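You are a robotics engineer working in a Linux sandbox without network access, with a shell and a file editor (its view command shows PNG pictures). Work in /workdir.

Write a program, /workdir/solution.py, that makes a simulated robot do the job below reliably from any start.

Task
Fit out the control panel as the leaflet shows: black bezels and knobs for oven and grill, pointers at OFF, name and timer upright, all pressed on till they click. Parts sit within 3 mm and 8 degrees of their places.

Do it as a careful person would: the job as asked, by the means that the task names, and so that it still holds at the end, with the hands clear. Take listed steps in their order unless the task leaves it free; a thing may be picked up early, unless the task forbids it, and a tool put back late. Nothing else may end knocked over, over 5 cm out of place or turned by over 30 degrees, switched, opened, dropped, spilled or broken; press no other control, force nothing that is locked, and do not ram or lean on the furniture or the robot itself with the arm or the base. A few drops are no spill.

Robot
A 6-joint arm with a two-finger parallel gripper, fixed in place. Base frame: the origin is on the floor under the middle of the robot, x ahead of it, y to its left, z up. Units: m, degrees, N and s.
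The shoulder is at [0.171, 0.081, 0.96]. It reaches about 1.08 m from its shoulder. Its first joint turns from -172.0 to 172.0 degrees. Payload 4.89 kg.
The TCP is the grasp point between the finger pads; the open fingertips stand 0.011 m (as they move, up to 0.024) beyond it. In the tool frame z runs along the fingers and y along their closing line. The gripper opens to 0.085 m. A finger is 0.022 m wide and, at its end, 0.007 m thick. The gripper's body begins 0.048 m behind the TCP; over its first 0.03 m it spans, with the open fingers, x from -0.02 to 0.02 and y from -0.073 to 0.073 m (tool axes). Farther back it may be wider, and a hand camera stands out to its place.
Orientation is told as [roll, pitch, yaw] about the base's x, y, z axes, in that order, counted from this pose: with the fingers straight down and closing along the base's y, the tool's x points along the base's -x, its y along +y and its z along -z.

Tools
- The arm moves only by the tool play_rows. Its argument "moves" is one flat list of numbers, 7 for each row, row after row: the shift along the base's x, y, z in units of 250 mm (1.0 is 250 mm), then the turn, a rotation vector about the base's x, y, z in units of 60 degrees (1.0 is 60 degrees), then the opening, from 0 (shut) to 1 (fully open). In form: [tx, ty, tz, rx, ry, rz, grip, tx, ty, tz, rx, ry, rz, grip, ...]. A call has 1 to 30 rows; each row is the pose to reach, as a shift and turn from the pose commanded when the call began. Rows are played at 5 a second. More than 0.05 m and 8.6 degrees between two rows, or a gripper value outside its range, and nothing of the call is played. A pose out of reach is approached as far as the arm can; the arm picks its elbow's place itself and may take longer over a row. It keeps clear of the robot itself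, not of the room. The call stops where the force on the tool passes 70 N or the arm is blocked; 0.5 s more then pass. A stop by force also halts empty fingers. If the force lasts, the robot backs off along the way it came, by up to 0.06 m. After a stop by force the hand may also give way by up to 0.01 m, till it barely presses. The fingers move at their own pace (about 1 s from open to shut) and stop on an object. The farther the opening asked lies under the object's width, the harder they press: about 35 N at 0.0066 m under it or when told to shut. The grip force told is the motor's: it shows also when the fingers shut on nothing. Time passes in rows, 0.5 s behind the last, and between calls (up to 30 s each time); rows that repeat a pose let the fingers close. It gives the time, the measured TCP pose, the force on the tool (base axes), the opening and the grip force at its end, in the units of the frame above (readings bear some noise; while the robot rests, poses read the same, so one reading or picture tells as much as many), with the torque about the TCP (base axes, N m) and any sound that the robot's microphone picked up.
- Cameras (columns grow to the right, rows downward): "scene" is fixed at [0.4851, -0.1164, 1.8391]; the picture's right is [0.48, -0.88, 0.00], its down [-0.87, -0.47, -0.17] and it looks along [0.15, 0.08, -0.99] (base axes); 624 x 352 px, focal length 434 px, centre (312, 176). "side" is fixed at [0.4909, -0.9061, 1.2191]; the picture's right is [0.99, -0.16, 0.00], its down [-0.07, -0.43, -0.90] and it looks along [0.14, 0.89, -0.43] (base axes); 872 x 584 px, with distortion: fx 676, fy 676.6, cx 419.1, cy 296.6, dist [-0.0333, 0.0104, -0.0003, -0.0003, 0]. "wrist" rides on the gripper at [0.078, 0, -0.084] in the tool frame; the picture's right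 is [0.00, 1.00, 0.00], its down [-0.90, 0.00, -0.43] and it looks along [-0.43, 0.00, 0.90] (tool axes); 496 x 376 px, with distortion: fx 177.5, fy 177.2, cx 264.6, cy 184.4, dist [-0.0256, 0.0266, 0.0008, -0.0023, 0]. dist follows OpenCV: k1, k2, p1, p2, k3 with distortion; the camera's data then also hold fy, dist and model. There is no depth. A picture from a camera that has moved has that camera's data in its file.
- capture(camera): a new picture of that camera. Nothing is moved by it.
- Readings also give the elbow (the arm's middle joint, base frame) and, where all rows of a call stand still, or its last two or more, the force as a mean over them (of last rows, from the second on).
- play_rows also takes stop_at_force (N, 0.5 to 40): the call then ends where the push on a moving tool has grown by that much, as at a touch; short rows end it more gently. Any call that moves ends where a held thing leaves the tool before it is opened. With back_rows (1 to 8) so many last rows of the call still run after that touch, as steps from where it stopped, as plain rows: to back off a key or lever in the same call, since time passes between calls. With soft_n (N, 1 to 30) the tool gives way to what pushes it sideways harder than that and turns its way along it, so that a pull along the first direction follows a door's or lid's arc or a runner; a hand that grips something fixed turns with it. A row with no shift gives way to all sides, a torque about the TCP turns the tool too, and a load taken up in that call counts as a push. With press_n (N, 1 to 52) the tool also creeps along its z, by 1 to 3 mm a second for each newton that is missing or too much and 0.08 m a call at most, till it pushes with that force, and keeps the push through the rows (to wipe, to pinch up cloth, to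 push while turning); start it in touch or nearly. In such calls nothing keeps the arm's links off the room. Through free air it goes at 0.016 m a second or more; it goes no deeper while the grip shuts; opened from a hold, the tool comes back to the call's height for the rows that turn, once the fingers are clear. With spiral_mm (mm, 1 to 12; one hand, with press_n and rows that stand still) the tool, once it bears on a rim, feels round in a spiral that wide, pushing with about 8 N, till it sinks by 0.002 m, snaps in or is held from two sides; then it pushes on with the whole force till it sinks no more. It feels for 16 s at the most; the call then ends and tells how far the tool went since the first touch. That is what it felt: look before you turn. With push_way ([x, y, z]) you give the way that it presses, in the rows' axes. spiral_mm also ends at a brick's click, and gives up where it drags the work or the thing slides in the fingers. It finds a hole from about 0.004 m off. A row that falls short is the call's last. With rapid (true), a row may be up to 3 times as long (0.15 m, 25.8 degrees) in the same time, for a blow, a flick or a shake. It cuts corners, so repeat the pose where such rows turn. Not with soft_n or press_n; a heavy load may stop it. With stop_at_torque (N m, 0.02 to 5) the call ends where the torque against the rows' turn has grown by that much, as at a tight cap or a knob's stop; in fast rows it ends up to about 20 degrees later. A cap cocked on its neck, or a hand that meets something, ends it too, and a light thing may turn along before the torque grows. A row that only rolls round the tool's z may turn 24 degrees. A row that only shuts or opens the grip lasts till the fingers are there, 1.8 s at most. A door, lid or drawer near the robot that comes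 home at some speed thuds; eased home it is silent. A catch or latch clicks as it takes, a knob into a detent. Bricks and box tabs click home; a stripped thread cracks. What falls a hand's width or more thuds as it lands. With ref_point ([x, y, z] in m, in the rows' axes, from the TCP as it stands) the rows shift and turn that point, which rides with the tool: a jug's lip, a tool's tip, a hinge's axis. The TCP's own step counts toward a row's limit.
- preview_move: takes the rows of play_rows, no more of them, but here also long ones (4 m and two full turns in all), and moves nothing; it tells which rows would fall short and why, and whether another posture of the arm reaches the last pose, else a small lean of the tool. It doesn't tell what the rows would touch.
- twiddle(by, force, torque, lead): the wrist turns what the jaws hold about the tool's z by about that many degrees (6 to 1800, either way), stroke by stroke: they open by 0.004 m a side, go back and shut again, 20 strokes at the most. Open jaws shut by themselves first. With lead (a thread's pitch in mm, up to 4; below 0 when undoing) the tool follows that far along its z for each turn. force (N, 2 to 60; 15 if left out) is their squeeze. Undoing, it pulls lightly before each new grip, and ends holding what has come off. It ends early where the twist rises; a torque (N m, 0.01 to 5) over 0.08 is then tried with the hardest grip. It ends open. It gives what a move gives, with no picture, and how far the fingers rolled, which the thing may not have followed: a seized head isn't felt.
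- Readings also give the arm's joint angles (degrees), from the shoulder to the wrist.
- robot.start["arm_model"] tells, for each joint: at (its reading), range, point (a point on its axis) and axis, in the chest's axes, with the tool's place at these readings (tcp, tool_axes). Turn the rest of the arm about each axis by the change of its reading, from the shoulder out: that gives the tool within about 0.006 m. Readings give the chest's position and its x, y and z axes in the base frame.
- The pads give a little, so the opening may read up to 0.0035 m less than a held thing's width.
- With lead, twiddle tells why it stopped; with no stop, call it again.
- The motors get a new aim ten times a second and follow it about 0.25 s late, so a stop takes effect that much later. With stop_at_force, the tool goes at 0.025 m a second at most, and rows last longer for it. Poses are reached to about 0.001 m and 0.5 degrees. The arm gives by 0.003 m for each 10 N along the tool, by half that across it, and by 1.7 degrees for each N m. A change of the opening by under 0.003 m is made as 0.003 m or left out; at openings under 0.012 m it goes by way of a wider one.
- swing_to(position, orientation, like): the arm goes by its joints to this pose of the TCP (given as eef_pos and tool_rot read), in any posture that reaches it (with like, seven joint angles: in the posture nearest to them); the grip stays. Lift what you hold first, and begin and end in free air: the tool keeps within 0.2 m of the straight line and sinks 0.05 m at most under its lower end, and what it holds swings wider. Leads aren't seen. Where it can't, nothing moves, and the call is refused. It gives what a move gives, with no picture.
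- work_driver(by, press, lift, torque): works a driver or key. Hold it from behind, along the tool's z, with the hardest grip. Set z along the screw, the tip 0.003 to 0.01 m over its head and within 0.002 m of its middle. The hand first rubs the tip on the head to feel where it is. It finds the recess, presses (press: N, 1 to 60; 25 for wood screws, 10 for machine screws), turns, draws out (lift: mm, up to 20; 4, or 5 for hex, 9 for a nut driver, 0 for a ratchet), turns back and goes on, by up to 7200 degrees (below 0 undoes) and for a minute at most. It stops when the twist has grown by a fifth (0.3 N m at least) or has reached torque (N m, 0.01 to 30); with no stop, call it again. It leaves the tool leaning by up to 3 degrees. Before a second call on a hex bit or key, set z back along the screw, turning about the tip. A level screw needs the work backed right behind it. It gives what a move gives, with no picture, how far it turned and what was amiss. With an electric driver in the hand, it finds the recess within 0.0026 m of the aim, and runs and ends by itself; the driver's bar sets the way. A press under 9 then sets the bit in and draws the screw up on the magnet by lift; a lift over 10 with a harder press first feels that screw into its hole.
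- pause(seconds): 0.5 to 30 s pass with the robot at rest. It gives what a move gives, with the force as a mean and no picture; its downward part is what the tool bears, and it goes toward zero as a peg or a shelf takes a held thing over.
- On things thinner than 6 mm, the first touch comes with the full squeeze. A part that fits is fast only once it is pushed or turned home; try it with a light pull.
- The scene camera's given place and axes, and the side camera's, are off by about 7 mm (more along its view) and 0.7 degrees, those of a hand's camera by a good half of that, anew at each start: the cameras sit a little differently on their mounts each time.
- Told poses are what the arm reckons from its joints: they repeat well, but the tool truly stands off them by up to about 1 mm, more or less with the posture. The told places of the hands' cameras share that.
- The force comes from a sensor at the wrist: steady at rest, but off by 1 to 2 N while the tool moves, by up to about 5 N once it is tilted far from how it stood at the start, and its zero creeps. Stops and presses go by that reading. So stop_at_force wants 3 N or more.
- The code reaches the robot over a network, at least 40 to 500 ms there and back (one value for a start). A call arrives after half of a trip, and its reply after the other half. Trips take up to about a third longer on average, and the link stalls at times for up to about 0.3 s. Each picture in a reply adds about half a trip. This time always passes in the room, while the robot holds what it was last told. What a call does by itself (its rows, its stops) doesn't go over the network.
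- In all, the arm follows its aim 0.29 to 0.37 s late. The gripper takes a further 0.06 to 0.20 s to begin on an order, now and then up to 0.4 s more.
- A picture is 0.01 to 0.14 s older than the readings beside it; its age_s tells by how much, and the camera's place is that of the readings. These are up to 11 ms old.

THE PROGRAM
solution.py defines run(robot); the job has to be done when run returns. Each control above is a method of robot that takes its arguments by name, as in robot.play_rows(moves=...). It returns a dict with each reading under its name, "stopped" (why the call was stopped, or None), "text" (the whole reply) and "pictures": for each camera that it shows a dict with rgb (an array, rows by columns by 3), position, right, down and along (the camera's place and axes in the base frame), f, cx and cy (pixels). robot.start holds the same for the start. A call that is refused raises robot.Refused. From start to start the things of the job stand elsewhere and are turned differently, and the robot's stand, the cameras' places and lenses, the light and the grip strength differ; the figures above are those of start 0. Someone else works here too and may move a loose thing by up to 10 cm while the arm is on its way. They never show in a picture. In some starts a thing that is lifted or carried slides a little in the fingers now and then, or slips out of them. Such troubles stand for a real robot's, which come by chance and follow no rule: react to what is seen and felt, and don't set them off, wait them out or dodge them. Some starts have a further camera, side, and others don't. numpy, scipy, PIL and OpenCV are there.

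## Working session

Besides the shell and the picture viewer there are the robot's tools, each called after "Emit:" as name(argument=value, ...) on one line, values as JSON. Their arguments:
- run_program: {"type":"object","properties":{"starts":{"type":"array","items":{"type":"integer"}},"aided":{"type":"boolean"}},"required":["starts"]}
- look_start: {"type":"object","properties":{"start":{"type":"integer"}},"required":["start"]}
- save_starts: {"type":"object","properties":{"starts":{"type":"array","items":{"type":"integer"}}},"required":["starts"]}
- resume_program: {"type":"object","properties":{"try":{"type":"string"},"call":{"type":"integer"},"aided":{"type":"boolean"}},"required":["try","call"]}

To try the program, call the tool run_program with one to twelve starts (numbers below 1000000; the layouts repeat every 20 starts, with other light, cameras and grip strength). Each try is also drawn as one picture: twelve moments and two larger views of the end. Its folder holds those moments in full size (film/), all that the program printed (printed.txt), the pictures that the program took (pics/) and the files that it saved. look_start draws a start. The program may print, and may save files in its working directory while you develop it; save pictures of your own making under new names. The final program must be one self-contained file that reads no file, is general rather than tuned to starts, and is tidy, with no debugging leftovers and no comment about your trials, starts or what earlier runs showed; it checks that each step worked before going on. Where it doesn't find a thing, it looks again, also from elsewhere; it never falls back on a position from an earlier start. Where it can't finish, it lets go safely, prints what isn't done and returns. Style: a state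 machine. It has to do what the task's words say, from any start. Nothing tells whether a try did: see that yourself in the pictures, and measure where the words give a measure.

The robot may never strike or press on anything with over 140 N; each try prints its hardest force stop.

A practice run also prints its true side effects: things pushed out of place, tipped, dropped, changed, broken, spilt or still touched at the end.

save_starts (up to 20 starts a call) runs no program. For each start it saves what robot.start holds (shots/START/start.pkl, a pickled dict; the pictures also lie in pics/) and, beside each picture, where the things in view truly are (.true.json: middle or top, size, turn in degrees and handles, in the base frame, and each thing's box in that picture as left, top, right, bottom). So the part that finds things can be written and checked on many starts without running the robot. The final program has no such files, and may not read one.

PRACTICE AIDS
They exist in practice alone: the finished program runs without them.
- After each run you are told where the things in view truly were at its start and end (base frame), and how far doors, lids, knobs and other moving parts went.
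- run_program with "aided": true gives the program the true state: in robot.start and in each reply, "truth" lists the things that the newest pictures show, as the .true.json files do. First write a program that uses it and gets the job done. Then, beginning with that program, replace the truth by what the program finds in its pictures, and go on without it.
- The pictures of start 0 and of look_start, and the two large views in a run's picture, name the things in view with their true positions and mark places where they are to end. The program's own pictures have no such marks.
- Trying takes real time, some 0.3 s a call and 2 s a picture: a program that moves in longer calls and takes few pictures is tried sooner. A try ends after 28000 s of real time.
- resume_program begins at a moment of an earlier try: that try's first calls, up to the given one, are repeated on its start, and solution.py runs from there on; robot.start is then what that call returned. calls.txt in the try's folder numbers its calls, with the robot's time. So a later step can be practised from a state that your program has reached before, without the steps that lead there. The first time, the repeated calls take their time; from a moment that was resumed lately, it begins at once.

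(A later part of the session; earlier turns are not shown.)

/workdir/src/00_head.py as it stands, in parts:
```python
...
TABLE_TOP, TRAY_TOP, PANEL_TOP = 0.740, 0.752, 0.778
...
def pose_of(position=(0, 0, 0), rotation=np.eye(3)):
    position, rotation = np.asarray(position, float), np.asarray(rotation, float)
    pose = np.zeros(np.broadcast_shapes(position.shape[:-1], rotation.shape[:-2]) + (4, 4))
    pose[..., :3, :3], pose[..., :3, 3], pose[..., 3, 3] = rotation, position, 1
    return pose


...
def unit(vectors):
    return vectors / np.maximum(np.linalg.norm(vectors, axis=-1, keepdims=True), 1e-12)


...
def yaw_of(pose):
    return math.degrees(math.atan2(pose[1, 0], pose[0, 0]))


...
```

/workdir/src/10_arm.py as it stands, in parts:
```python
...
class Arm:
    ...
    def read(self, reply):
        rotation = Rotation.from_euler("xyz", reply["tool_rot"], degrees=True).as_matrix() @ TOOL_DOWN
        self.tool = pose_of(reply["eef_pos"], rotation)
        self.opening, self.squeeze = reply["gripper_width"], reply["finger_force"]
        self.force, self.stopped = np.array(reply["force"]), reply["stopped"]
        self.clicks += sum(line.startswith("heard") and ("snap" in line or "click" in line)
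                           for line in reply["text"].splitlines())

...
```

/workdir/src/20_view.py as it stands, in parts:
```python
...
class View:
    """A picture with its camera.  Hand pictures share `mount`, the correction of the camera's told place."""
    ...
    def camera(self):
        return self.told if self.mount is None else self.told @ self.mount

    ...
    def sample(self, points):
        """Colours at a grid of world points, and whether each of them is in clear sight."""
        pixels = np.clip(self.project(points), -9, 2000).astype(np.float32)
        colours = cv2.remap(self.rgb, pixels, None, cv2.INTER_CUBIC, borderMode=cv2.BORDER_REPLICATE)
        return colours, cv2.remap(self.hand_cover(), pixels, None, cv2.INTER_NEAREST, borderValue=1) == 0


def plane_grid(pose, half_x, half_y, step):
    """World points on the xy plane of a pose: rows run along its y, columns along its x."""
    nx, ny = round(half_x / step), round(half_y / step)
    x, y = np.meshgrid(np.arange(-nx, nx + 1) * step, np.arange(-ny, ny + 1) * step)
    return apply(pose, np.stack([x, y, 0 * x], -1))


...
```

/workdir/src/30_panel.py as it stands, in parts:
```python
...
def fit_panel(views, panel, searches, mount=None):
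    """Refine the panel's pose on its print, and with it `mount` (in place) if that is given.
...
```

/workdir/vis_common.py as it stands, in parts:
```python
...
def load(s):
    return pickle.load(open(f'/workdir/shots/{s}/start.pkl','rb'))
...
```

Emit:
run_program(starts=[30,31,32,33,34,35,36,37,38,39])

```text
start 30: the program ran to its end; ended at 77 s after 62 calls; force stops 0; side effects: none; picture: runs/008_start30/film.png
truly, at the start (base frame, m): blue control panel middle [0.839, -0.066, 0.77], turned -89.0 degrees; brass bezel middle [0.588, 0.355, 0.756], turned -114.0 degrees; brass bezel middle [0.596, 0.239, 0.756], turned -90.0 degrees; brass bezel middle [0.631, 0.071, 0.756], turned 41.0 degrees; brass bezel middle [0.596, -0.013, 0.756], turned -90.0 degrees; brass bezel middle [0.689, 0.354, 0.756], turned 110.0 degrees; black bezel middle [0.568, 0.162, 0.756], turned -144.0 degrees; black bezel middle [0.674, 0.239, 0.756], turned -90.0 degrees; timer module middle [0.671, -0.284, 0.763], turned -89.0 degrees; brass pointer knob middle [0.592, -0.129, 0.766], turned -69.0 degrees; brass pointer knob middle [0.594, -0.298, 0.766], turned -124.0 degrees; brass pointer knob middle [0.559, -0.381, 0.766], turned -175.0 degrees; brass pointer knob middle [0.674, -0.119, 0.766], turned 163.0 degrees; brass pointer knob middle [0.69, -0.191, 0.766], turned -117.0 degrees; black pointer knob middle [0.595, -0.203, 0.766], turned 57.0 degrees; black pointer knob middle [0.577, -0.501, 0.766], turned -3.0 degrees
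truly, at the end (base frame, m): blue control panel middle [0.839, -0.066, 0.77], turned -89.0 degrees; brass bezel middle [0.588, 0.355, 0.756], turned -114.0 degrees; brass bezel middle [0.596, 0.239, 0.756], turned -90.0 degrees; brass bezel middle [0.631, 0.071, 0.756], turned 41.0 degrees; brass bezel middle [0.596, -0.013, 0.756], turned -90.0 degrees; brass bezel middle [0.689, 0.354, 0.756], turned 110.0 degrees; black bezel middle [0.568, 0.162, 0.756], turned -144.0 degrees; black bezel middle [0.674, 0.239, 0.756], turned -90.0 degrees; timer module middle [0.671, -0.284, 0.763], turned -89.0 degrees; brass pointer knob middle [0.592, -0.129, 0.766], turned -69.0 degrees; brass pointer knob middle [0.594, -0.298, 0.766], turned -124.0 degrees; brass pointer knob middle [0.559, -0.381, 0.766], turned -175.0 degrees; brass pointer knob middle [0.674, -0.119, 0.766], turned 163.0 degrees; brass pointer knob middle [0.69, -0.191, 0.766], turned -117.0 degrees; black pointer knob middle [0.595, -0.203, 0.766], turned 57.0 degrees; black pointer knob middle [0.577, -0.501, 0.766], turned -3.0 degrees
[ 0.83 -0.07] -89.00000000000001

start 31: the program ran to its end; ended at 70 s after 62 calls; force stops 0; side effects: none; picture: runs/008_start31/film.png
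truly, at the start (base frame, m): blue control panel middle [0.836, -0.125, 0.77], turned -89.0 degrees; brass bezel middle [0.594, 0.307, 0.756], turned 163.0 degrees; brass bezel middle [0.583, 0.196, 0.756], turned 102.0 degrees; brass bezel middle [0.596, 0.021, 0.756], turned -90.0 degrees; brass bezel middle [0.614, -0.07, 0.756], turned 110.0 degrees; brass bezel middle [0.674, 0.273, 0.756], turned -90.0 degrees; black bezel middle [0.596, 0.105, 0.756], turned -90.0 degrees; black bezel middle [0.665, 0.194, 0.756], turned -157.0 degrees; timer module middle [0.674, -0.333, 0.763], turned -90.0 degrees; brass pointer knob middle [0.621, -0.158, 0.766], turned 28.0 degrees; brass pointer knob middle [0.597, -0.345, 0.766], turned -125.0 degrees; brass pointer knob middle [0.597, -0.428, 0.766], turned -30.0 degrees; brass pointer knob middle [0.722, -0.188, 0.763], turned 99.0 degrees; brass pointer knob middle [0.675, -0.25, 0.766], turned -160.0 degrees; black pointer knob middle [0.597, -0.26, 0.766], turned -55.0 degrees; black pointer knob middle [0.614, -0.493, 0.766], turned -17.0 degrees
truly, at the end (base frame, m): blue control panel middle [0.836, -0.125, 0.77], turned -89.0 degrees; brass bezel middle [0.594, 0.307, 0.756], turned 163.0 degrees; brass bezel middle [0.583, 0.196, 0.756], turned 102.0 degrees; brass bezel middle [0.596, 0.021, 0.756], turned -90.0 degrees; brass bezel middle [0.614, -0.07, 0.756], turned 110.0 degrees; brass bezel middle [0.674, 0.273, 0.756], turned -90.0 degrees; black bezel middle [0.596, 0.105, 0.756], turned -90.0 degrees; black bezel middle [0.665, 0.194, 0.756], turned -157.0 degrees; timer module middle [0.674, -0.333, 0.763], turned -90.0 degrees; brass pointer knob middle [0.621, -0.158, 0.766], turned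 28.0 degrees; brass pointer knob middle [0.597, -0.345, 0.766], turned -125.0 degrees; brass pointer knob middle [0.597, -0.428, 0.766], turned -30.0 degrees; brass pointer knob middle [0.722, -0.188, 0.763], turned 99.0 degrees; brass pointer knob middle [0.675, -0.25, 0.766], turned -160.0 degrees; black pointer knob middle [0.597, -0.26, 0.766], turned -55.0 degrees; black pointer knob middle [0.614, -0.493, 0.766], turned -17.0 degrees
[ 0.83  -0.135] -89.00000000000001

start 32: the program ran to its end; ended at 66 s after 62 calls; force stops 0; side effects: none; picture: runs/008_start32/film.png
truly, at the start (base frame, m): blue control panel middle [0.926, -0.066, 0.77], turned -91.0 degrees; brass bezel middle [0.682, 0.326, 0.756], turned -86.0 degrees; brass bezel middle [0.689, 0.242, 0.756], turned -86.0 degrees; brass bezel middle [0.702, 0.075, 0.756], turned -86.0 degrees; brass bezel middle [0.708, -0.009, 0.756], turned -86.0 degrees; brass bezel middle [0.783, 0.311, 0.756], turned -48.0 degrees; black bezel middle [0.664, 0.165, 0.756], turned -89.0 degrees; black bezel middle [0.79, 0.222, 0.756], turned -179.0 degrees; timer module middle [0.788, -0.284, 0.763], turned 140.0 degrees; brass pointer knob middle [0.719, -0.108, 0.766], turned -162.0 degrees; brass pointer knob middle [0.697, -0.296, 0.766], turned -125.0 degrees; brass pointer knob middle [0.661, -0.398, 0.766], turned 75.0 degrees; brass pointer knob middle [0.794, -0.096, 0.766], turned -126.0 degrees; brass pointer knob middle [0.774, -0.2, 0.766], turned -160.0 degrees; black pointer knob middle [0.697, -0.21, 0.766], turned -55.0 degrees; black pointer knob middle [0.693, -0.513, 0.762], turned 137.0 degrees
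truly, at the end (base frame, m): blue control panel middle [0.926, -0.066, 0.77], turned -91.0 degrees; brass bezel middle [0.682, 0.326, 0.756], turned -86.0 degrees; brass bezel middle [0.689, 0.242, 0.756], turned -86.0 degrees; brass bezel middle [0.702, 0.075, 0.756], turned -86.0 degrees; brass bezel middle [0.708, -0.009, 0.756], turned -86.0 degrees; brass bezel middle [0.783, 0.311, 0.756], turned -48.0 degrees; black bezel middle [0.664, 0.165, 0.756], turned -89.0 degrees; black bezel middle [0.79, 0.222, 0.756], turned -179.0 degrees; timer module middle [0.788, -0.284, 0.763], turned 140.0 degrees; brass pointer knob middle [0.719, -0.108, 0.766], turned -162.0 degrees; brass pointer knob middle [0.697, -0.296, 0.766], turned -125.0 degrees; brass pointer knob middle [0.661, -0.398, 0.766], turned 75.0 degrees; brass pointer knob middle [0.794, -0.096, 0.766], turned -126.0 degrees; brass pointer knob middle [0.774, -0.2, 0.766], turned -160.0 degrees; black pointer knob middle [0.697, -0.21, 0.766], turned -55.0 degrees; black pointer knob middle [0.693, -0.513, 0.762], turned 137.0 degrees
[ 0.925 -0.055] -91.0

start 33: the program ran to its end; ended at 65 s after 62 calls; force stops 0; side effects: none; picture: runs/008_start33/film.png
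truly, at the start (base frame, m): blue control panel middle [0.886, -0.073, 0.77], turned -92.0 degrees; brass bezel middle [0.63, 0.274, 0.756], turned -1.0 degrees; brass bezel middle [0.628, 0.177, 0.756], turned -177.0 degrees; brass bezel middle [0.646, 0.021, 0.756], turned -90.0 degrees; brass bezel middle [0.646, -0.063, 0.756], turned -90.0 degrees; brass bezel middle [0.766, 0.285, 0.756], turned 1.0 degrees; black bezel middle [0.646, 0.105, 0.756], turned -90.0 degrees; black bezel middle [0.724, 0.189, 0.756], turned -90.0 degrees; timer module middle [0.724, -0.333, 0.763], turned -90.0 degrees; brass pointer knob middle [0.653, -0.153, 0.766], turned 75.0 degrees; brass pointer knob middle [0.636, -0.353, 0.766], turned -137.0 degrees; brass pointer knob middle [0.621, -0.432, 0.766], turned 115.0 degrees; brass pointer knob middle [0.729, -0.152, 0.766], turned -49.0 degrees; brass pointer knob middle [0.725, -0.25, 0.766], turned -160.0 degrees; black pointer knob middle [0.647, -0.26, 0.766], turned -55.0 degrees; black pointer knob middle [0.647, -0.513, 0.766], turned -110.0 degrees
truly, at the end (base frame, m): blue control panel middle [0.886, -0.073, 0.77], turned -92.0 degrees; brass bezel middle [0.63, 0.274, 0.756], turned -1.0 degrees; brass bezel middle [0.628, 0.177, 0.756], turned -177.0 degrees; brass bezel middle [0.646, 0.021, 0.756], turned -90.0 degrees; brass bezel middle [0.646, -0.063, 0.756], turned -90.0 degrees; brass bezel middle [0.766, 0.285, 0.756], turned 1.0 degrees; black bezel middle [0.646, 0.105, 0.756], turned -90.0 degrees; black bezel middle [0.724, 0.189, 0.756], turned -90.0 degrees; timer module middle [0.724, -0.333, 0.763], turned -90.0 degrees; brass pointer knob middle [0.653, -0.153, 0.766], turned 75.0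 degrees; brass pointer knob middle [0.636, -0.353, 0.766], turned -137.0 degrees; brass pointer knob middle [0.621, -0.432, 0.766], turned 115.0 degrees; brass pointer knob middle [0.729, -0.152, 0.766], turned -49.0 degrees; brass pointer knob middle [0.725, -0.25, 0.766], turned -160.0 degrees; black pointer knob middle [0.647, -0.26, 0.766], turned -55.0 degrees; black pointer knob middle [0.647, -0.513, 0.766], turned -110.0 degrees
[ 0.875 -0.06 ] -92.0

start 34: the program ran to its end; ended at 75 s after 62 calls; force stops 0; side effects: none; picture: runs/008_start34/film.png
truly, at the start (base frame, m): blue control panel middle [0.824, -0.098, 0.77], turned -90.0 degrees; brass bezel middle [0.585, 0.302, 0.756], turned 62.0 degrees; brass bezel middle [0.578, 0.183, 0.756], turned -101.0 degrees; brass bezel middle [0.596, 0.021, 0.756], turned -90.0 degrees; brass bezel middle [0.596, -0.063, 0.756], turned -90.0 degrees; brass bezel middle [0.719, 0.295, 0.754], turned -71.0 degrees; black bezel middle [0.596, 0.105, 0.756], turned -90.0 degrees; black bezel middle [0.691, 0.212, 0.756], turned -162.0 degrees; timer module middle [0.687, -0.342, 0.763], turned -92.0 degrees; brass pointer knob middle [0.617, -0.183, 0.766], turned -72.0 degrees; brass pointer knob middle [0.61, -0.352, 0.766], turned -127.0 degrees; brass pointer knob middle [0.606, -0.434, 0.766], turned -32.0 degrees; brass pointer knob middle [0.695, -0.187, 0.766], turned -102.0 degrees; brass pointer knob middle [0.691, -0.26, 0.766], turned -162.0 degrees; black pointer knob middle [0.613, -0.267, 0.766], turned -57.0 degrees; black pointer knob middle [0.593, -0.519, 0.766], turned -82.0 degrees
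truly, at the end (base frame, m): blue control panel middle [0.824, -0.098, 0.77], turned -90.0 degrees; brass bezel middle [0.585, 0.302, 0.756], turned 62.0 degrees; brass bezel middle [0.578, 0.183, 0.756], turned -101.0 degrees; brass bezel middle [0.596, 0.021, 0.756], turned -90.0 degrees; brass bezel middle [0.596, -0.063, 0.756], turned -90.0 degrees; brass bezel middle [0.719, 0.295, 0.754], turned -71.0 degrees; black bezel middle [0.596, 0.105, 0.756], turned -90.0 degrees; black bezel middle [0.691, 0.212, 0.756], turned -162.0 degrees; timer module middle [0.687, -0.342, 0.763], turned -92.0 degrees; brass pointer knob middle [0.617, -0.183, 0.766], turned -72.0 degrees; brass pointer knob middle [0.61, -0.352, 0.766], turned -127.0 degrees; brass pointer knob middle [0.606, -0.434, 0.766], turned -32.0 degrees; brass pointer knob middle [0.695, -0.187, 0.766], turned -102.0 degrees; brass pointer knob middle [0.691, -0.26, 0.766], turned -162.0 degrees; black pointer knob middle [0.613, -0.267, 0.766], turned -57.0 degrees; black pointer knob middle [0.593, -0.519, 0.766], turned -82.0 degrees
[ 0.82 -0.1 ] -91.0

start 35: the program ran to its end; ended at 77 s after 62 calls; force stops 0; side effects: none; picture: runs/008_start35/film.png
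truly, at the start (base frame, m): blue control panel middle [0.777, -0.167, 0.77], turned -92.0 degrees; brass bezel middle [0.531, 0.259, 0.756], turned 109.0 degrees; brass bezel middle [0.52, 0.172, 0.756], turned 88.0 degrees; brass bezel middle [0.546, -0.029, 0.756], turned -90.0 degrees; brass bezel middle [0.564, -0.141, 0.756], turned 0.0 degrees; brass bezel middle [0.67, 0.23, 0.754], turned -14.0 degrees; black bezel middle [0.534, 0.076, 0.756], turned 50.0 degrees; black bezel middle [0.624, 0.139, 0.756], turned -90.0 degrees; timer module middle [0.641, -0.391, 0.763], turned -165.0 degrees; brass pointer knob middle [0.547, -0.227, 0.766], turned -70.0 degrees; brass pointer knob middle [0.547, -0.396, 0.766], turned -125.0 degrees; brass pointer knob middle [0.524, -0.466, 0.766], turned -147.0 degrees; brass pointer knob middle [0.625, -0.227, 0.766], turned -100.0 degrees; brass pointer knob middle [0.624, -0.3, 0.766], turned -160.0 degrees; black pointer knob middle [0.561, -0.315, 0.766], turned -179.0 degrees; black pointer knob middle [0.526, -0.535, 0.766], turned 84.0 degrees
truly, at the end (base frame, m): blue control panel middle [0.777, -0.167, 0.77], turned -92.0 degrees; brass bezel middle [0.531, 0.259, 0.756], turned 109.0 degrees; brass bezel middle [0.52, 0.172, 0.756], turned 88.0 degrees; brass bezel middle [0.546, -0.029, 0.756], turned -90.0 degrees; brass bezel middle [0.564, -0.141, 0.756], turned 0.0 degrees; brass bezel middle [0.67, 0.23, 0.754], turned -14.0 degrees; black bezel middle [0.534, 0.076, 0.756], turned 50.0 degrees; black bezel middle [0.624, 0.139, 0.756], turned -90.0 degrees; timer module middle [0.641, -0.391, 0.763], turned -165.0 degrees; brass pointer knob middle [0.547, -0.227, 0.766], turned -70.0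 degrees; brass pointer knob middle [0.547, -0.396, 0.766], turned -125.0 degrees; brass pointer knob middle [0.524, -0.466, 0.766], turned -147.0 degrees; brass pointer knob middle [0.625, -0.227, 0.766], turned -100.0 degrees; brass pointer knob middle [0.624, -0.3, 0.766], turned -160.0 degrees; black pointer knob middle [0.561, -0.315, 0.766], turned -179.0 degrees; black pointer knob middle [0.526, -0.535, 0.766], turned 84.0 degrees
[ 0.78  -0.165] -92.0

start 36: the program ran to its end; ended at 65 s after 62 calls; force stops 0; side effects: none; picture: runs/008_start36/film.png
truly, at the start (base frame, m): blue control panel middle [0.985, -0.046, 0.77], turned -90.0 degrees; brass bezel middle [0.712, 0.349, 0.756], turned -28.0 degrees; brass bezel middle [0.746, 0.239, 0.756], turned -90.0 degrees; brass bezel middle [0.746, 0.071, 0.756], turned -90.0 degrees; brass bezel middle [0.746, -0.013, 0.756], turned -90.0 degrees; brass bezel middle [0.835, 0.345, 0.756], turned 155.0 degrees; black bezel middle [0.764, 0.148, 0.756], turned -163.0 degrees; black bezel middle [0.824, 0.239, 0.756], turned -90.0 degrees; timer module middle [0.782, -0.294, 0.763], turned 138.0 degrees; brass pointer knob middle [0.747, -0.126, 0.766], turned -70.0 degrees; brass pointer knob middle [0.699, -0.285, 0.763], turned -63.0 degrees; brass pointer knob middle [0.698, -0.364, 0.762], turned -59.0 degrees; brass pointer knob middle [0.839, -0.102, 0.766], turned 17.0 degrees; brass pointer knob middle [0.824, -0.2, 0.766], turned -160.0 degrees; black pointer knob middle [0.76, -0.221, 0.766], turned -20.0 degrees; black pointer knob middle [0.772, -0.501, 0.766], turned 129.0 degrees
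truly, at the end (base frame, m): blue control panel middle [0.985, -0.046, 0.77], turned -90.0 degrees; brass bezel middle [0.712, 0.349, 0.756], turned -28.0 degrees; brass bezel middle [0.746, 0.239, 0.756], turned -90.0 degrees; brass bezel middle [0.746, 0.071, 0.756], turned -90.0 degrees; brass bezel middle [0.746, -0.013, 0.756], turned -90.0 degrees; brass bezel middle [0.835, 0.345, 0.756], turned 155.0 degrees; black bezel middle [0.764, 0.148, 0.756], turned -163.0 degrees; black bezel middle [0.824, 0.239, 0.756], turned -90.0 degrees; timer module middle [0.782, -0.294, 0.763], turned 138.0 degrees; brass pointer knob middle [0.747, -0.126, 0.766], turned -70.0 degrees; brass pointer knob middle [0.699, -0.285, 0.763], turned -63.0 degrees; brass pointer knob middle [0.698, -0.364, 0.762], turned -59.0 degrees; brass pointer knob middle [0.839, -0.102, 0.766], turned 17.0 degrees; brass pointer knob middle [0.824, -0.2, 0.766], turned -160.0 degrees; black pointer knob middle [0.76, -0.221, 0.766], turned -20.0 degrees; black pointer knob middle [0.772, -0.501, 0.766], turned 129.0 degrees
[ 0.985 -0.045] -91.0

start 37: the program ran to its end; ended at 62 s after 62 calls; force stops 0; side effects: none; picture: runs/008_start37/film.png
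truly, at the start (base frame, m): blue control panel middle [0.788, -0.104, 0.77], turned -88.0 degrees; brass bezel middle [0.514, 0.297, 0.756], turned -23.0 degrees; brass bezel middle [0.535, 0.212, 0.756], turned -79.0 degrees; brass bezel middle [0.546, 0.021, 0.756], turned -90.0 degrees; brass bezel middle [0.546, -0.063, 0.756], turned -90.0 degrees; brass bezel middle [0.66, 0.3, 0.756], turned 52.0 degrees; black bezel middle [0.546, 0.105, 0.756], turned -90.0 degrees; black bezel middle [0.624, 0.189, 0.756], turned -90.0 degrees; timer module middle [0.66, -0.325, 0.763], turned 56.0 degrees; brass pointer knob middle [0.561, -0.172, 0.766], turned 70.0 degrees; brass pointer knob middle [0.498, -0.354, 0.762], turned -40.0 degrees; brass pointer knob middle [0.548, -0.426, 0.766], turned -30.0 degrees; brass pointer knob middle [0.649, -0.162, 0.766], turned 36.0 degrees; brass pointer knob middle [0.625, -0.248, 0.766], turned -160.0 degrees; black pointer knob middle [0.548, -0.258, 0.766], turned -55.0 degrees; black pointer knob middle [0.57, -0.488, 0.766], turned 177.0 degrees
truly, at the end (base frame, m): blue control panel middle [0.788, -0.104, 0.77], turned -88.0 degrees; brass bezel middle [0.514, 0.297, 0.756], turned -23.0 degrees; brass bezel middle [0.535, 0.212, 0.756], turned -79.0 degrees; brass bezel middle [0.546, 0.021, 0.756], turned -90.0 degrees; brass bezel middle [0.546, -0.063, 0.756], turned -90.0 degrees; brass bezel middle [0.66, 0.3, 0.756], turned 52.0 degrees; black bezel middle [0.546, 0.105, 0.756], turned -90.0 degrees; black bezel middle [0.624, 0.189, 0.756], turned -90.0 degrees; timer module middle [0.66, -0.325, 0.763], turned 56.0 degrees; brass pointer knob middle [0.561, -0.172, 0.766], turned 70.0 degrees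; brass pointer knob middle [0.498, -0.354, 0.762], turned -40.0 degrees; brass pointer knob middle [0.548, -0.426, 0.766], turned -30.0 degrees; brass pointer knob middle [0.649, -0.162, 0.766], turned 36.0 degrees; brass pointer knob middle [0.625, -0.248, 0.766], turned -160.0 degrees; black pointer knob middle [0.548, -0.258, 0.766], turned -55.0 degrees; black pointer knob middle [0.57, -0.488, 0.766], turned 177.0 degrees
[ 0.79 -0.12] -88.0

start 38: the program ran to its end; ended at 77 s after 62 calls; force stops 0; side effects: none; picture: runs/008_start38/film.png
truly, at the start (base frame, m): blue control panel middle [0.896, -0.059, 0.77], turned -91.0 degrees; brass bezel middle [0.646, 0.323, 0.756], turned -90.0 degrees; brass bezel middle [0.646, 0.239, 0.756], turned -90.0 degrees; brass bezel middle [0.669, 0.082, 0.756], turned -96.0 degrees; brass bezel middle [0.646, -0.013, 0.756], turned -90.0 degrees; brass bezel middle [0.724, 0.323, 0.756], turned -90.0 degrees; black bezel middle [0.646, 0.155, 0.756], turned -90.0 degrees; black bezel middle [0.731, 0.245, 0.756], turned 50.0 degrees; timer module middle [0.792, -0.264, 0.755], turned -92.0 degrees; brass pointer knob middle [0.647, -0.126, 0.766], turned -70.0 degrees; brass pointer knob middle [0.647, -0.295, 0.766], turned -125.0 degrees; brass pointer knob middle [0.619, -0.385, 0.766], turned 55.0 degrees; brass pointer knob middle [0.76, -0.094, 0.766], turned -45.0 degrees; brass pointer knob middle [0.732, -0.192, 0.766], turned 135.0 degrees; black pointer knob middle [0.647, -0.21, 0.766], turned -55.0 degrees; black pointer knob middle [0.598, -0.462, 0.763], turned -43.0 degrees
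truly, at the end (base frame, m): blue control panel middle [0.896, -0.059, 0.77], turned -91.0 degrees; brass bezel middle [0.646, 0.323, 0.756], turned -90.0 degrees; brass bezel middle [0.646, 0.239, 0.756], turned -90.0 degrees; brass bezel middle [0.669, 0.082, 0.756], turned -96.0 degrees; brass bezel middle [0.646, -0.013, 0.756], turned -90.0 degrees; brass bezel middle [0.724, 0.323, 0.756], turned -90.0 degrees; black bezel middle [0.646, 0.155, 0.756], turned -90.0 degrees; black bezel middle [0.731, 0.245, 0.756], turned 50.0 degrees; timer module middle [0.792, -0.264, 0.755], turned -92.0 degrees; brass pointer knob middle [0.647, -0.126, 0.766], turned -70.0 degrees; brass pointer knob middle [0.647, -0.295, 0.766], turned -125.0 degrees; brass pointer knob middle [0.619, -0.385, 0.766], turned 55.0 degrees; brass pointer knob middle [0.76, -0.094, 0.766], turned -45.0 degrees; brass pointer knob middle [0.732, -0.192, 0.766], turned 135.0 degrees; black pointer knob middle [0.647, -0.21, 0.766], turned -55.0 degrees; black pointer knob middle [0.598, -0.462, 0.763], turned -43.0 degrees
[ 0.9   -0.055] -91.0

start 39: the program ran to its end; ended at 64 s after 62 calls; force stops 0; side effects: none; picture: runs/008_start39/film.png
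truly, at the start (base frame, m): blue control panel middle [0.784, -0.093, 0.77], turned -90.0 degrees; brass bezel middle [0.504, 0.289, 0.756], turned 109.0 degrees; brass bezel middle [0.546, 0.189, 0.756], turned -90.0 degrees; brass bezel middle [0.546, 0.021, 0.756], turned -90.0 degrees; brass bezel middle [0.546, -0.063, 0.756], turned -90.0 degrees; brass bezel middle [0.624, 0.273, 0.756], turned -90.0 degrees; black bezel middle [0.511, 0.106, 0.756], turned 114.0 degrees; black bezel middle [0.624, 0.189, 0.756], turned -90.0 degrees; timer module middle [0.665, -0.333, 0.763], turned -45.0 degrees; brass pointer knob middle [0.562, -0.145, 0.766], turned -2.0 degrees; brass pointer knob middle [0.556, -0.339, 0.766], turned -122.0 degrees; brass pointer knob middle [0.535, -0.428, 0.766], turned -178.0 degrees; brass pointer knob middle [0.634, -0.171, 0.766], turned 118.0 degrees; brass pointer knob middle [0.653, -0.24, 0.766], turned 44.0 degrees; black pointer knob middle [0.551, -0.253, 0.766], turned -52.0 degrees; black pointer knob middle [0.589, -0.497, 0.766], turned -171.0 degrees
truly, at the end (base frame, m): blue control panel middle [0.784, -0.093, 0.77], turned -90.0 degrees; brass bezel middle [0.504, 0.289, 0.756], turned 109.0 degrees; brass bezel middle [0.546, 0.189, 0.756], turned -90.0 degrees; brass bezel middle [0.546, 0.021, 0.756], turned -90.0 degrees; brass bezel middle [0.546, -0.063, 0.756], turned -90.0 degrees; brass bezel middle [0.624, 0.273, 0.756], turned -90.0 degrees; black bezel middle [0.511, 0.106, 0.756], turned 114.0 degrees; black bezel middle [0.624, 0.189, 0.756], turned -90.0 degrees; timer module middle [0.665, -0.333, 0.763], turned -45.0 degrees; brass pointer knob middle [0.562, -0.145, 0.766], turned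 -2.0 degrees; brass pointer knob middle [0.556, -0.339, 0.766], turned -122.0 degrees; brass pointer knob middle [0.535, -0.428, 0.766], turned -178.0 degrees; brass pointer knob middle [0.634, -0.171, 0.766], turned 118.0 degrees; brass pointer knob middle [0.653, -0.24, 0.766], turned 44.0 degrees; black pointer knob middle [0.551, -0.253, 0.766], turned -52.0 degrees; black pointer knob middle [0.589, -0.497, 0.766], turned -171.0 degrees
[ 0.79  -0.105] -89.00000000000001
```

```bash
cd /workdir; ls runs; du -sh runs/007_start20
```

```text
002_start0
003_start0
004_start12
004_start4
005_start4
006_start4
007_start20
007_start21
007_start22
007_start23
007_start24
007_start25
007_start26
007_start27
007_start28
007_start29
008_start30
008_start31
008_start32
008_start33
008_start34
008_start35
008_start36
008_start37
008_start38
008_start39
31M	runs/007_start20
```

```bash
cd /workdir
cat > dev.py <<'E'
import glob, pickle, json, sys, time
import numpy as np, cv2
_src=''.join(open(f).read() for f in sorted(glob.glob('/workdir/src/[0-9]*.py')))
open('/workdir/v/_all.py','w').write(_src)
exec(compile(_src,'/workdir/v/_all.py','exec'))
def truth(s): return json.load(open(f'/workdir/shots/{s%20}/pics/000_scene.true.json'))['things']
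def survey(s):
    d=glob.glob(f'/workdir/runs/00[78]_start{20+s}')[0]
    panel,out=pickle.load(open(d+'/out.pkl','rb'))
    mount=np.eye(4)
    views=[View(p,t,o,mount) for tag,p,t,o in out]
    for v,o in zip(views,out): v.tag=o[0]
    return panel,views,mount
def save(name,rgb): cv2.imwrite(f'/workdir/v/{name}.png',np.ascontiguousarray(rgb[...,::-1]))
E
python3 - <<'E'
from dev import *
print(truth(0)[0])
res={}
for s in range(20):
    panel,views,mount=survey(s)
    t=time.time()
    vs=[v for v in views if v.tag in 'CD']
    p,n=fit_panel(vs,panel,(0.03,0.008,0.004),mount)
    T=truth(s)[0]
    key='middle' if 'middle' in T else None
    print(s,n,np.round((p[:2,3]-np.array(T['middle'][:2]))*1000,2),round(yaw_of(p),2),T.get('turn'),np.round(mount[:3,3]*1000,1),np.round(Rotation.from_matrix(mount[:3,:3]).as_rotvec(degrees=True),2),round(time.time()-t,1))
E
```

```text
{'name': 'blue control panel', 'centre': [0.789, -0.048, 0.77], 'size': [0.598, 0.14, 0.06], 'yaw': -89.0, 'tilt': 0, 'foot_top_z': [0.74, 0.8], 'box': [227, 44, 466, 199]}Traceback (most recent call last):
  File "<stdin>", line 11, in <module>
KeyError: 'middle'
```

```bash
cd /workdir; python3 - <<'E'
from dev import *
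res={}
for s in range(20):
    panel,views,mount=survey(s)
    t=time.time()
    vs=[v for v in views if v.tag in 'CD']
    p,n=fit_panel(vs,panel,(0.03,0.008,0.004),mount)
    T=truth(s)[0]
    print(s,n,np.round((p[:2,3]-np.array(T['centre'][:2]))*1000,2),round(yaw_of(p),2),T.get('yaw'),np.round(mount[:3,3]*1000,1),np.round(Rotation.from_matrix(mount[:3,:3]).as_rotvec(degrees=True),2),round(time.time()-t,1))
    res[s]=(p,mount.copy())
pickle.dump(res,open('v/cal.pkl','wb'))
E
```

```text
0 56 [-1.08 -0.27] -88.63 -89.0 [0.  2.7 1.7] [ 0.    0.21 -0.02] 2.3
1 61 [-0.41  1.79] -88.05 -88.0 [-2.7 -0.8 -8.7] [-0.2  -0.61  0.07] 2.2
2 59 [-0.3 -1. ] -92.18 -92.0 [-0.5 -3.6  9. ] [0.06 0.21 0.05] 2.3
3 57 [-0.4   0.05] -89.14 -89.0 [-1.8 -0.5  5.8] [ 0.26 -0.31  0.12] 2.3
4 57 [-1.04 -1.37] -88.7 -89.0 [ 1.6 -0.6 -3.8] [-0.25  0.19 -0.45] 2.2
5 56 [-1.42 -0.4 ] -92.09 -92.0 [ 1.6  0.8 -1.1] [ 0.63 -0.24  0.1 ] 2.3
6 55 [-1.69  0.99] -91.48 -91.0 [-2.1 -1.2  2.3] [ 0.13 -0.18  0.21] 2.3
7 56 [-0.67 -0.97] -91.68 -92.0 [-1.3 -1.8 -2.9] [-0.34 -0.23 -0.09] 2.3
8 50 [-0.18  0.54] -90.29 -90.0 [ 5.2 -0.3  4.5] [ 0.42  0.1  -0.05] 2.4
9 60 [ 0.28 -1.31] -90.61 -90.0 [-4.6 -2.5 -3.9] [ 0.39 -0.23 -0.42] 2.4
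10 57 [-0.89 -0.25] -89.1 -89.0 [0.2 1.8 0.3] [-0.4   0.05  0.25] 2.4
11 58 [-0.61 -0.87] -88.63 -89.0 [0.3 0.4 1.8] [-0.13  0.69 -0.09] 2.3
12 56 [-0.93  0.88] -91.03 -91.0 [-2.8  2.9 -0.9] [ 0.64 -0.03  0.02] 2.3
13 56 [-0.37  1.81] -92.01 -92.0 [-0.  -1.8 -3.7] [ 0.08  0.16 -0.22] 2.2
14 56 [-2.11 -1.08] -90.34 -90.0 [-1.1  0.   5.3] [ 0.32  0.19 -0.15] 2.3
15 55 [-0.95  0.04] -91.56 -92.0 [ 2.  -2.1  2.7] [ 0.42 -0.42 -0.34] 2.2
16 53 [0.29 1.08] -90.35 -90.0 [-1.9  3.2  3.8] [ 0.47  0.03 -0.04] 2.3
17 60 [-0.61  0.06] -88.25 -88.0 [ 0.8 -0.6 -0.5] [0.45 0.42 0.19] 2.4
18 56 [-0.55  0.34] -90.9 -91.0 [-4.8  0.5  0.3] [-0.04  0.03  0.13] 2.2
19 58 [0.95 1.93] -89.72 -90.0 [-2.5  0.9 -0.8] [-0.05  0.33  0.21] 2.2
```

```bash
cd /workdir; cat >> dev.py <<'E'
def calibrated(s):
    panel,views,mount=survey(s)
    p,m=pickle.load(open('/workdir/v/cal.pkl','rb'))[s]
    mount[:]=m
    return p,views,mount
def mosaic(views,panel,z,step=0.0006,u=(-0.52,0.56),v=(-0.36,0.1),power=8):
    c=panel@pose_of(((u[0]+u[1])/2,(v[0]+v[1])/2,z-PANEL_TOP))
    g=plane_grid(c,(u[1]-u[0])/2,(v[1]-v[0])/2,step)
    best=np.zeros(g.shape[:2]); img=np.zeros(g.shape,np.uint8)
    for vw in views:
        col,seen=vw.sample(g)
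        w=(-unit(g-vw.camera[:3,3])[...,2])*seen
        m=w>best; img[m]=col[m]; best[m]=w[m]
    return img[::-1]
E
python3 - <<'E'
from dev import *
for s in (0,6):
    p,views,m=calibrated(s)
    save(f'mos{s}',mosaic(views[1:],p,0.754))
E
```

```text
(no output)
```

View /workdir/v/mos0.png

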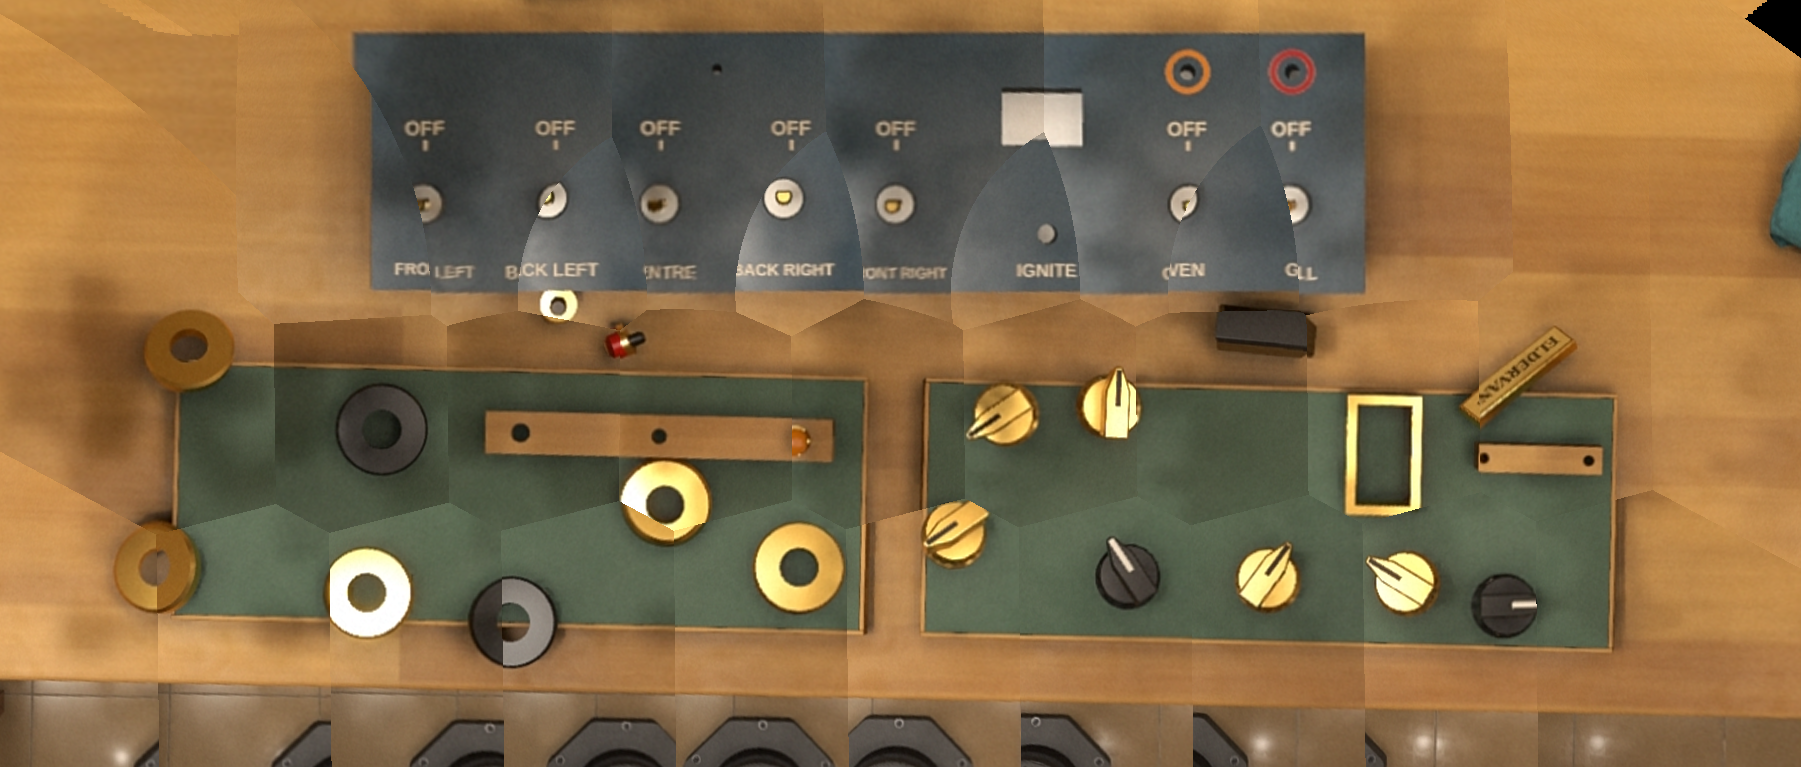

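View /workdir/v/mos6.png

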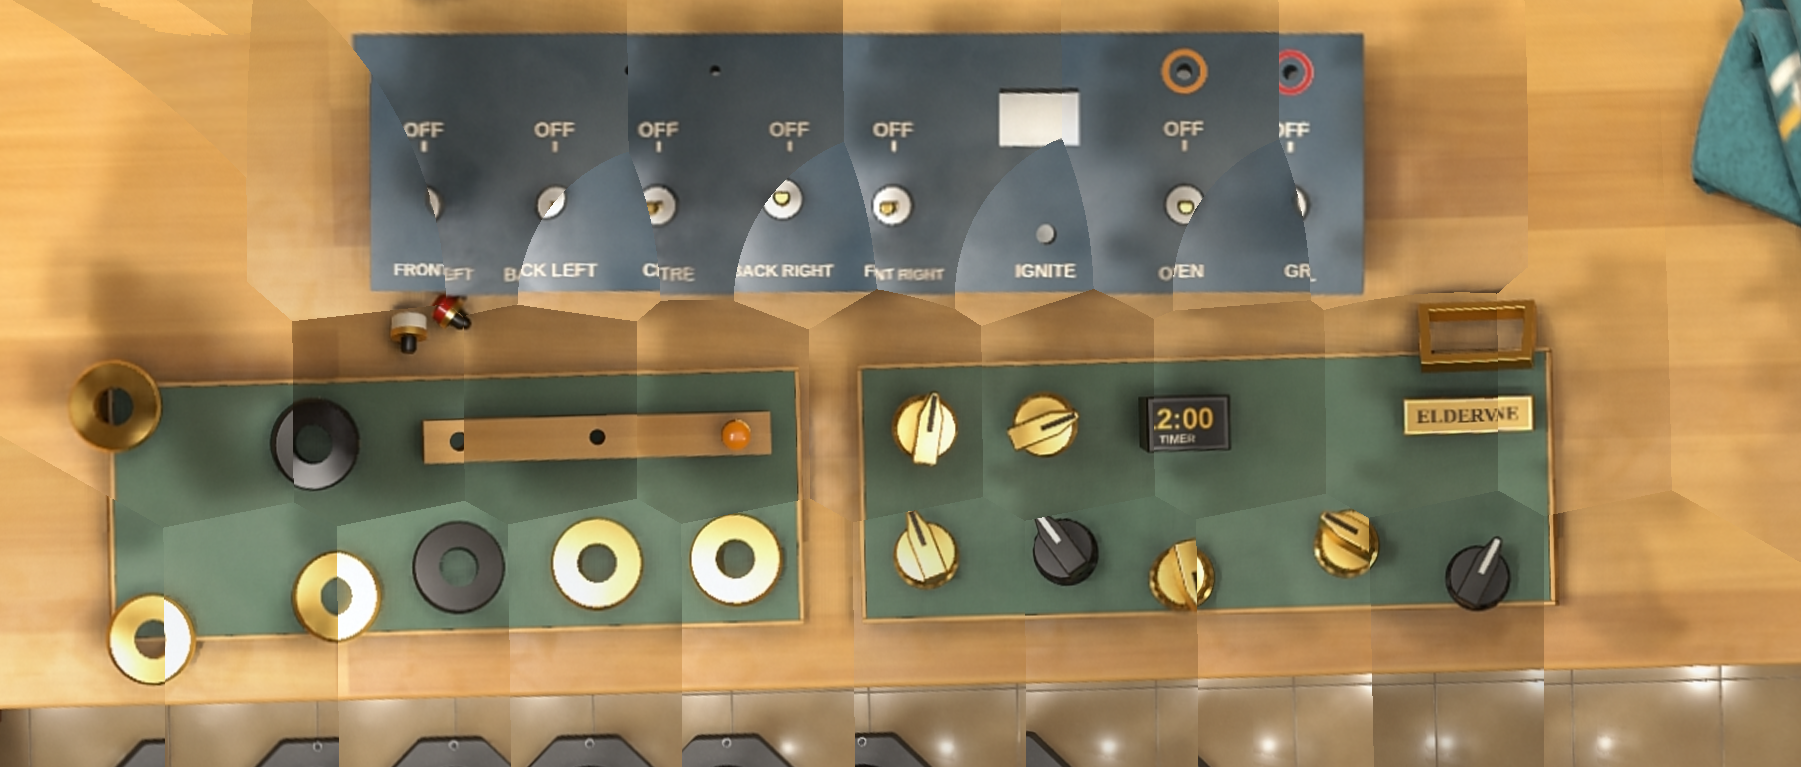

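```bash
cd /workdir; python3 - <<'E'
from dev import *
ims=[]
for s in range(20):
    p,views,m=calibrated(s)
    im=mosaic([v for v in views if v.tag in 'AB'],p,0.752,step=0.001,u=(-0.49,0.52),v=(-0.34,-0.04)).copy()
    cv2.putText(im,str(s),(5,25),0,0.9,(255,255,255),2)
    ims.append(im)
for k in range(2):
    a=ims[k*10:k*10+10]
    save(f'all{k}',np.vstack([np.hstack(a[i:i+2]) for i in range(0,10,2)]))
E
```

```text
(no output)
```

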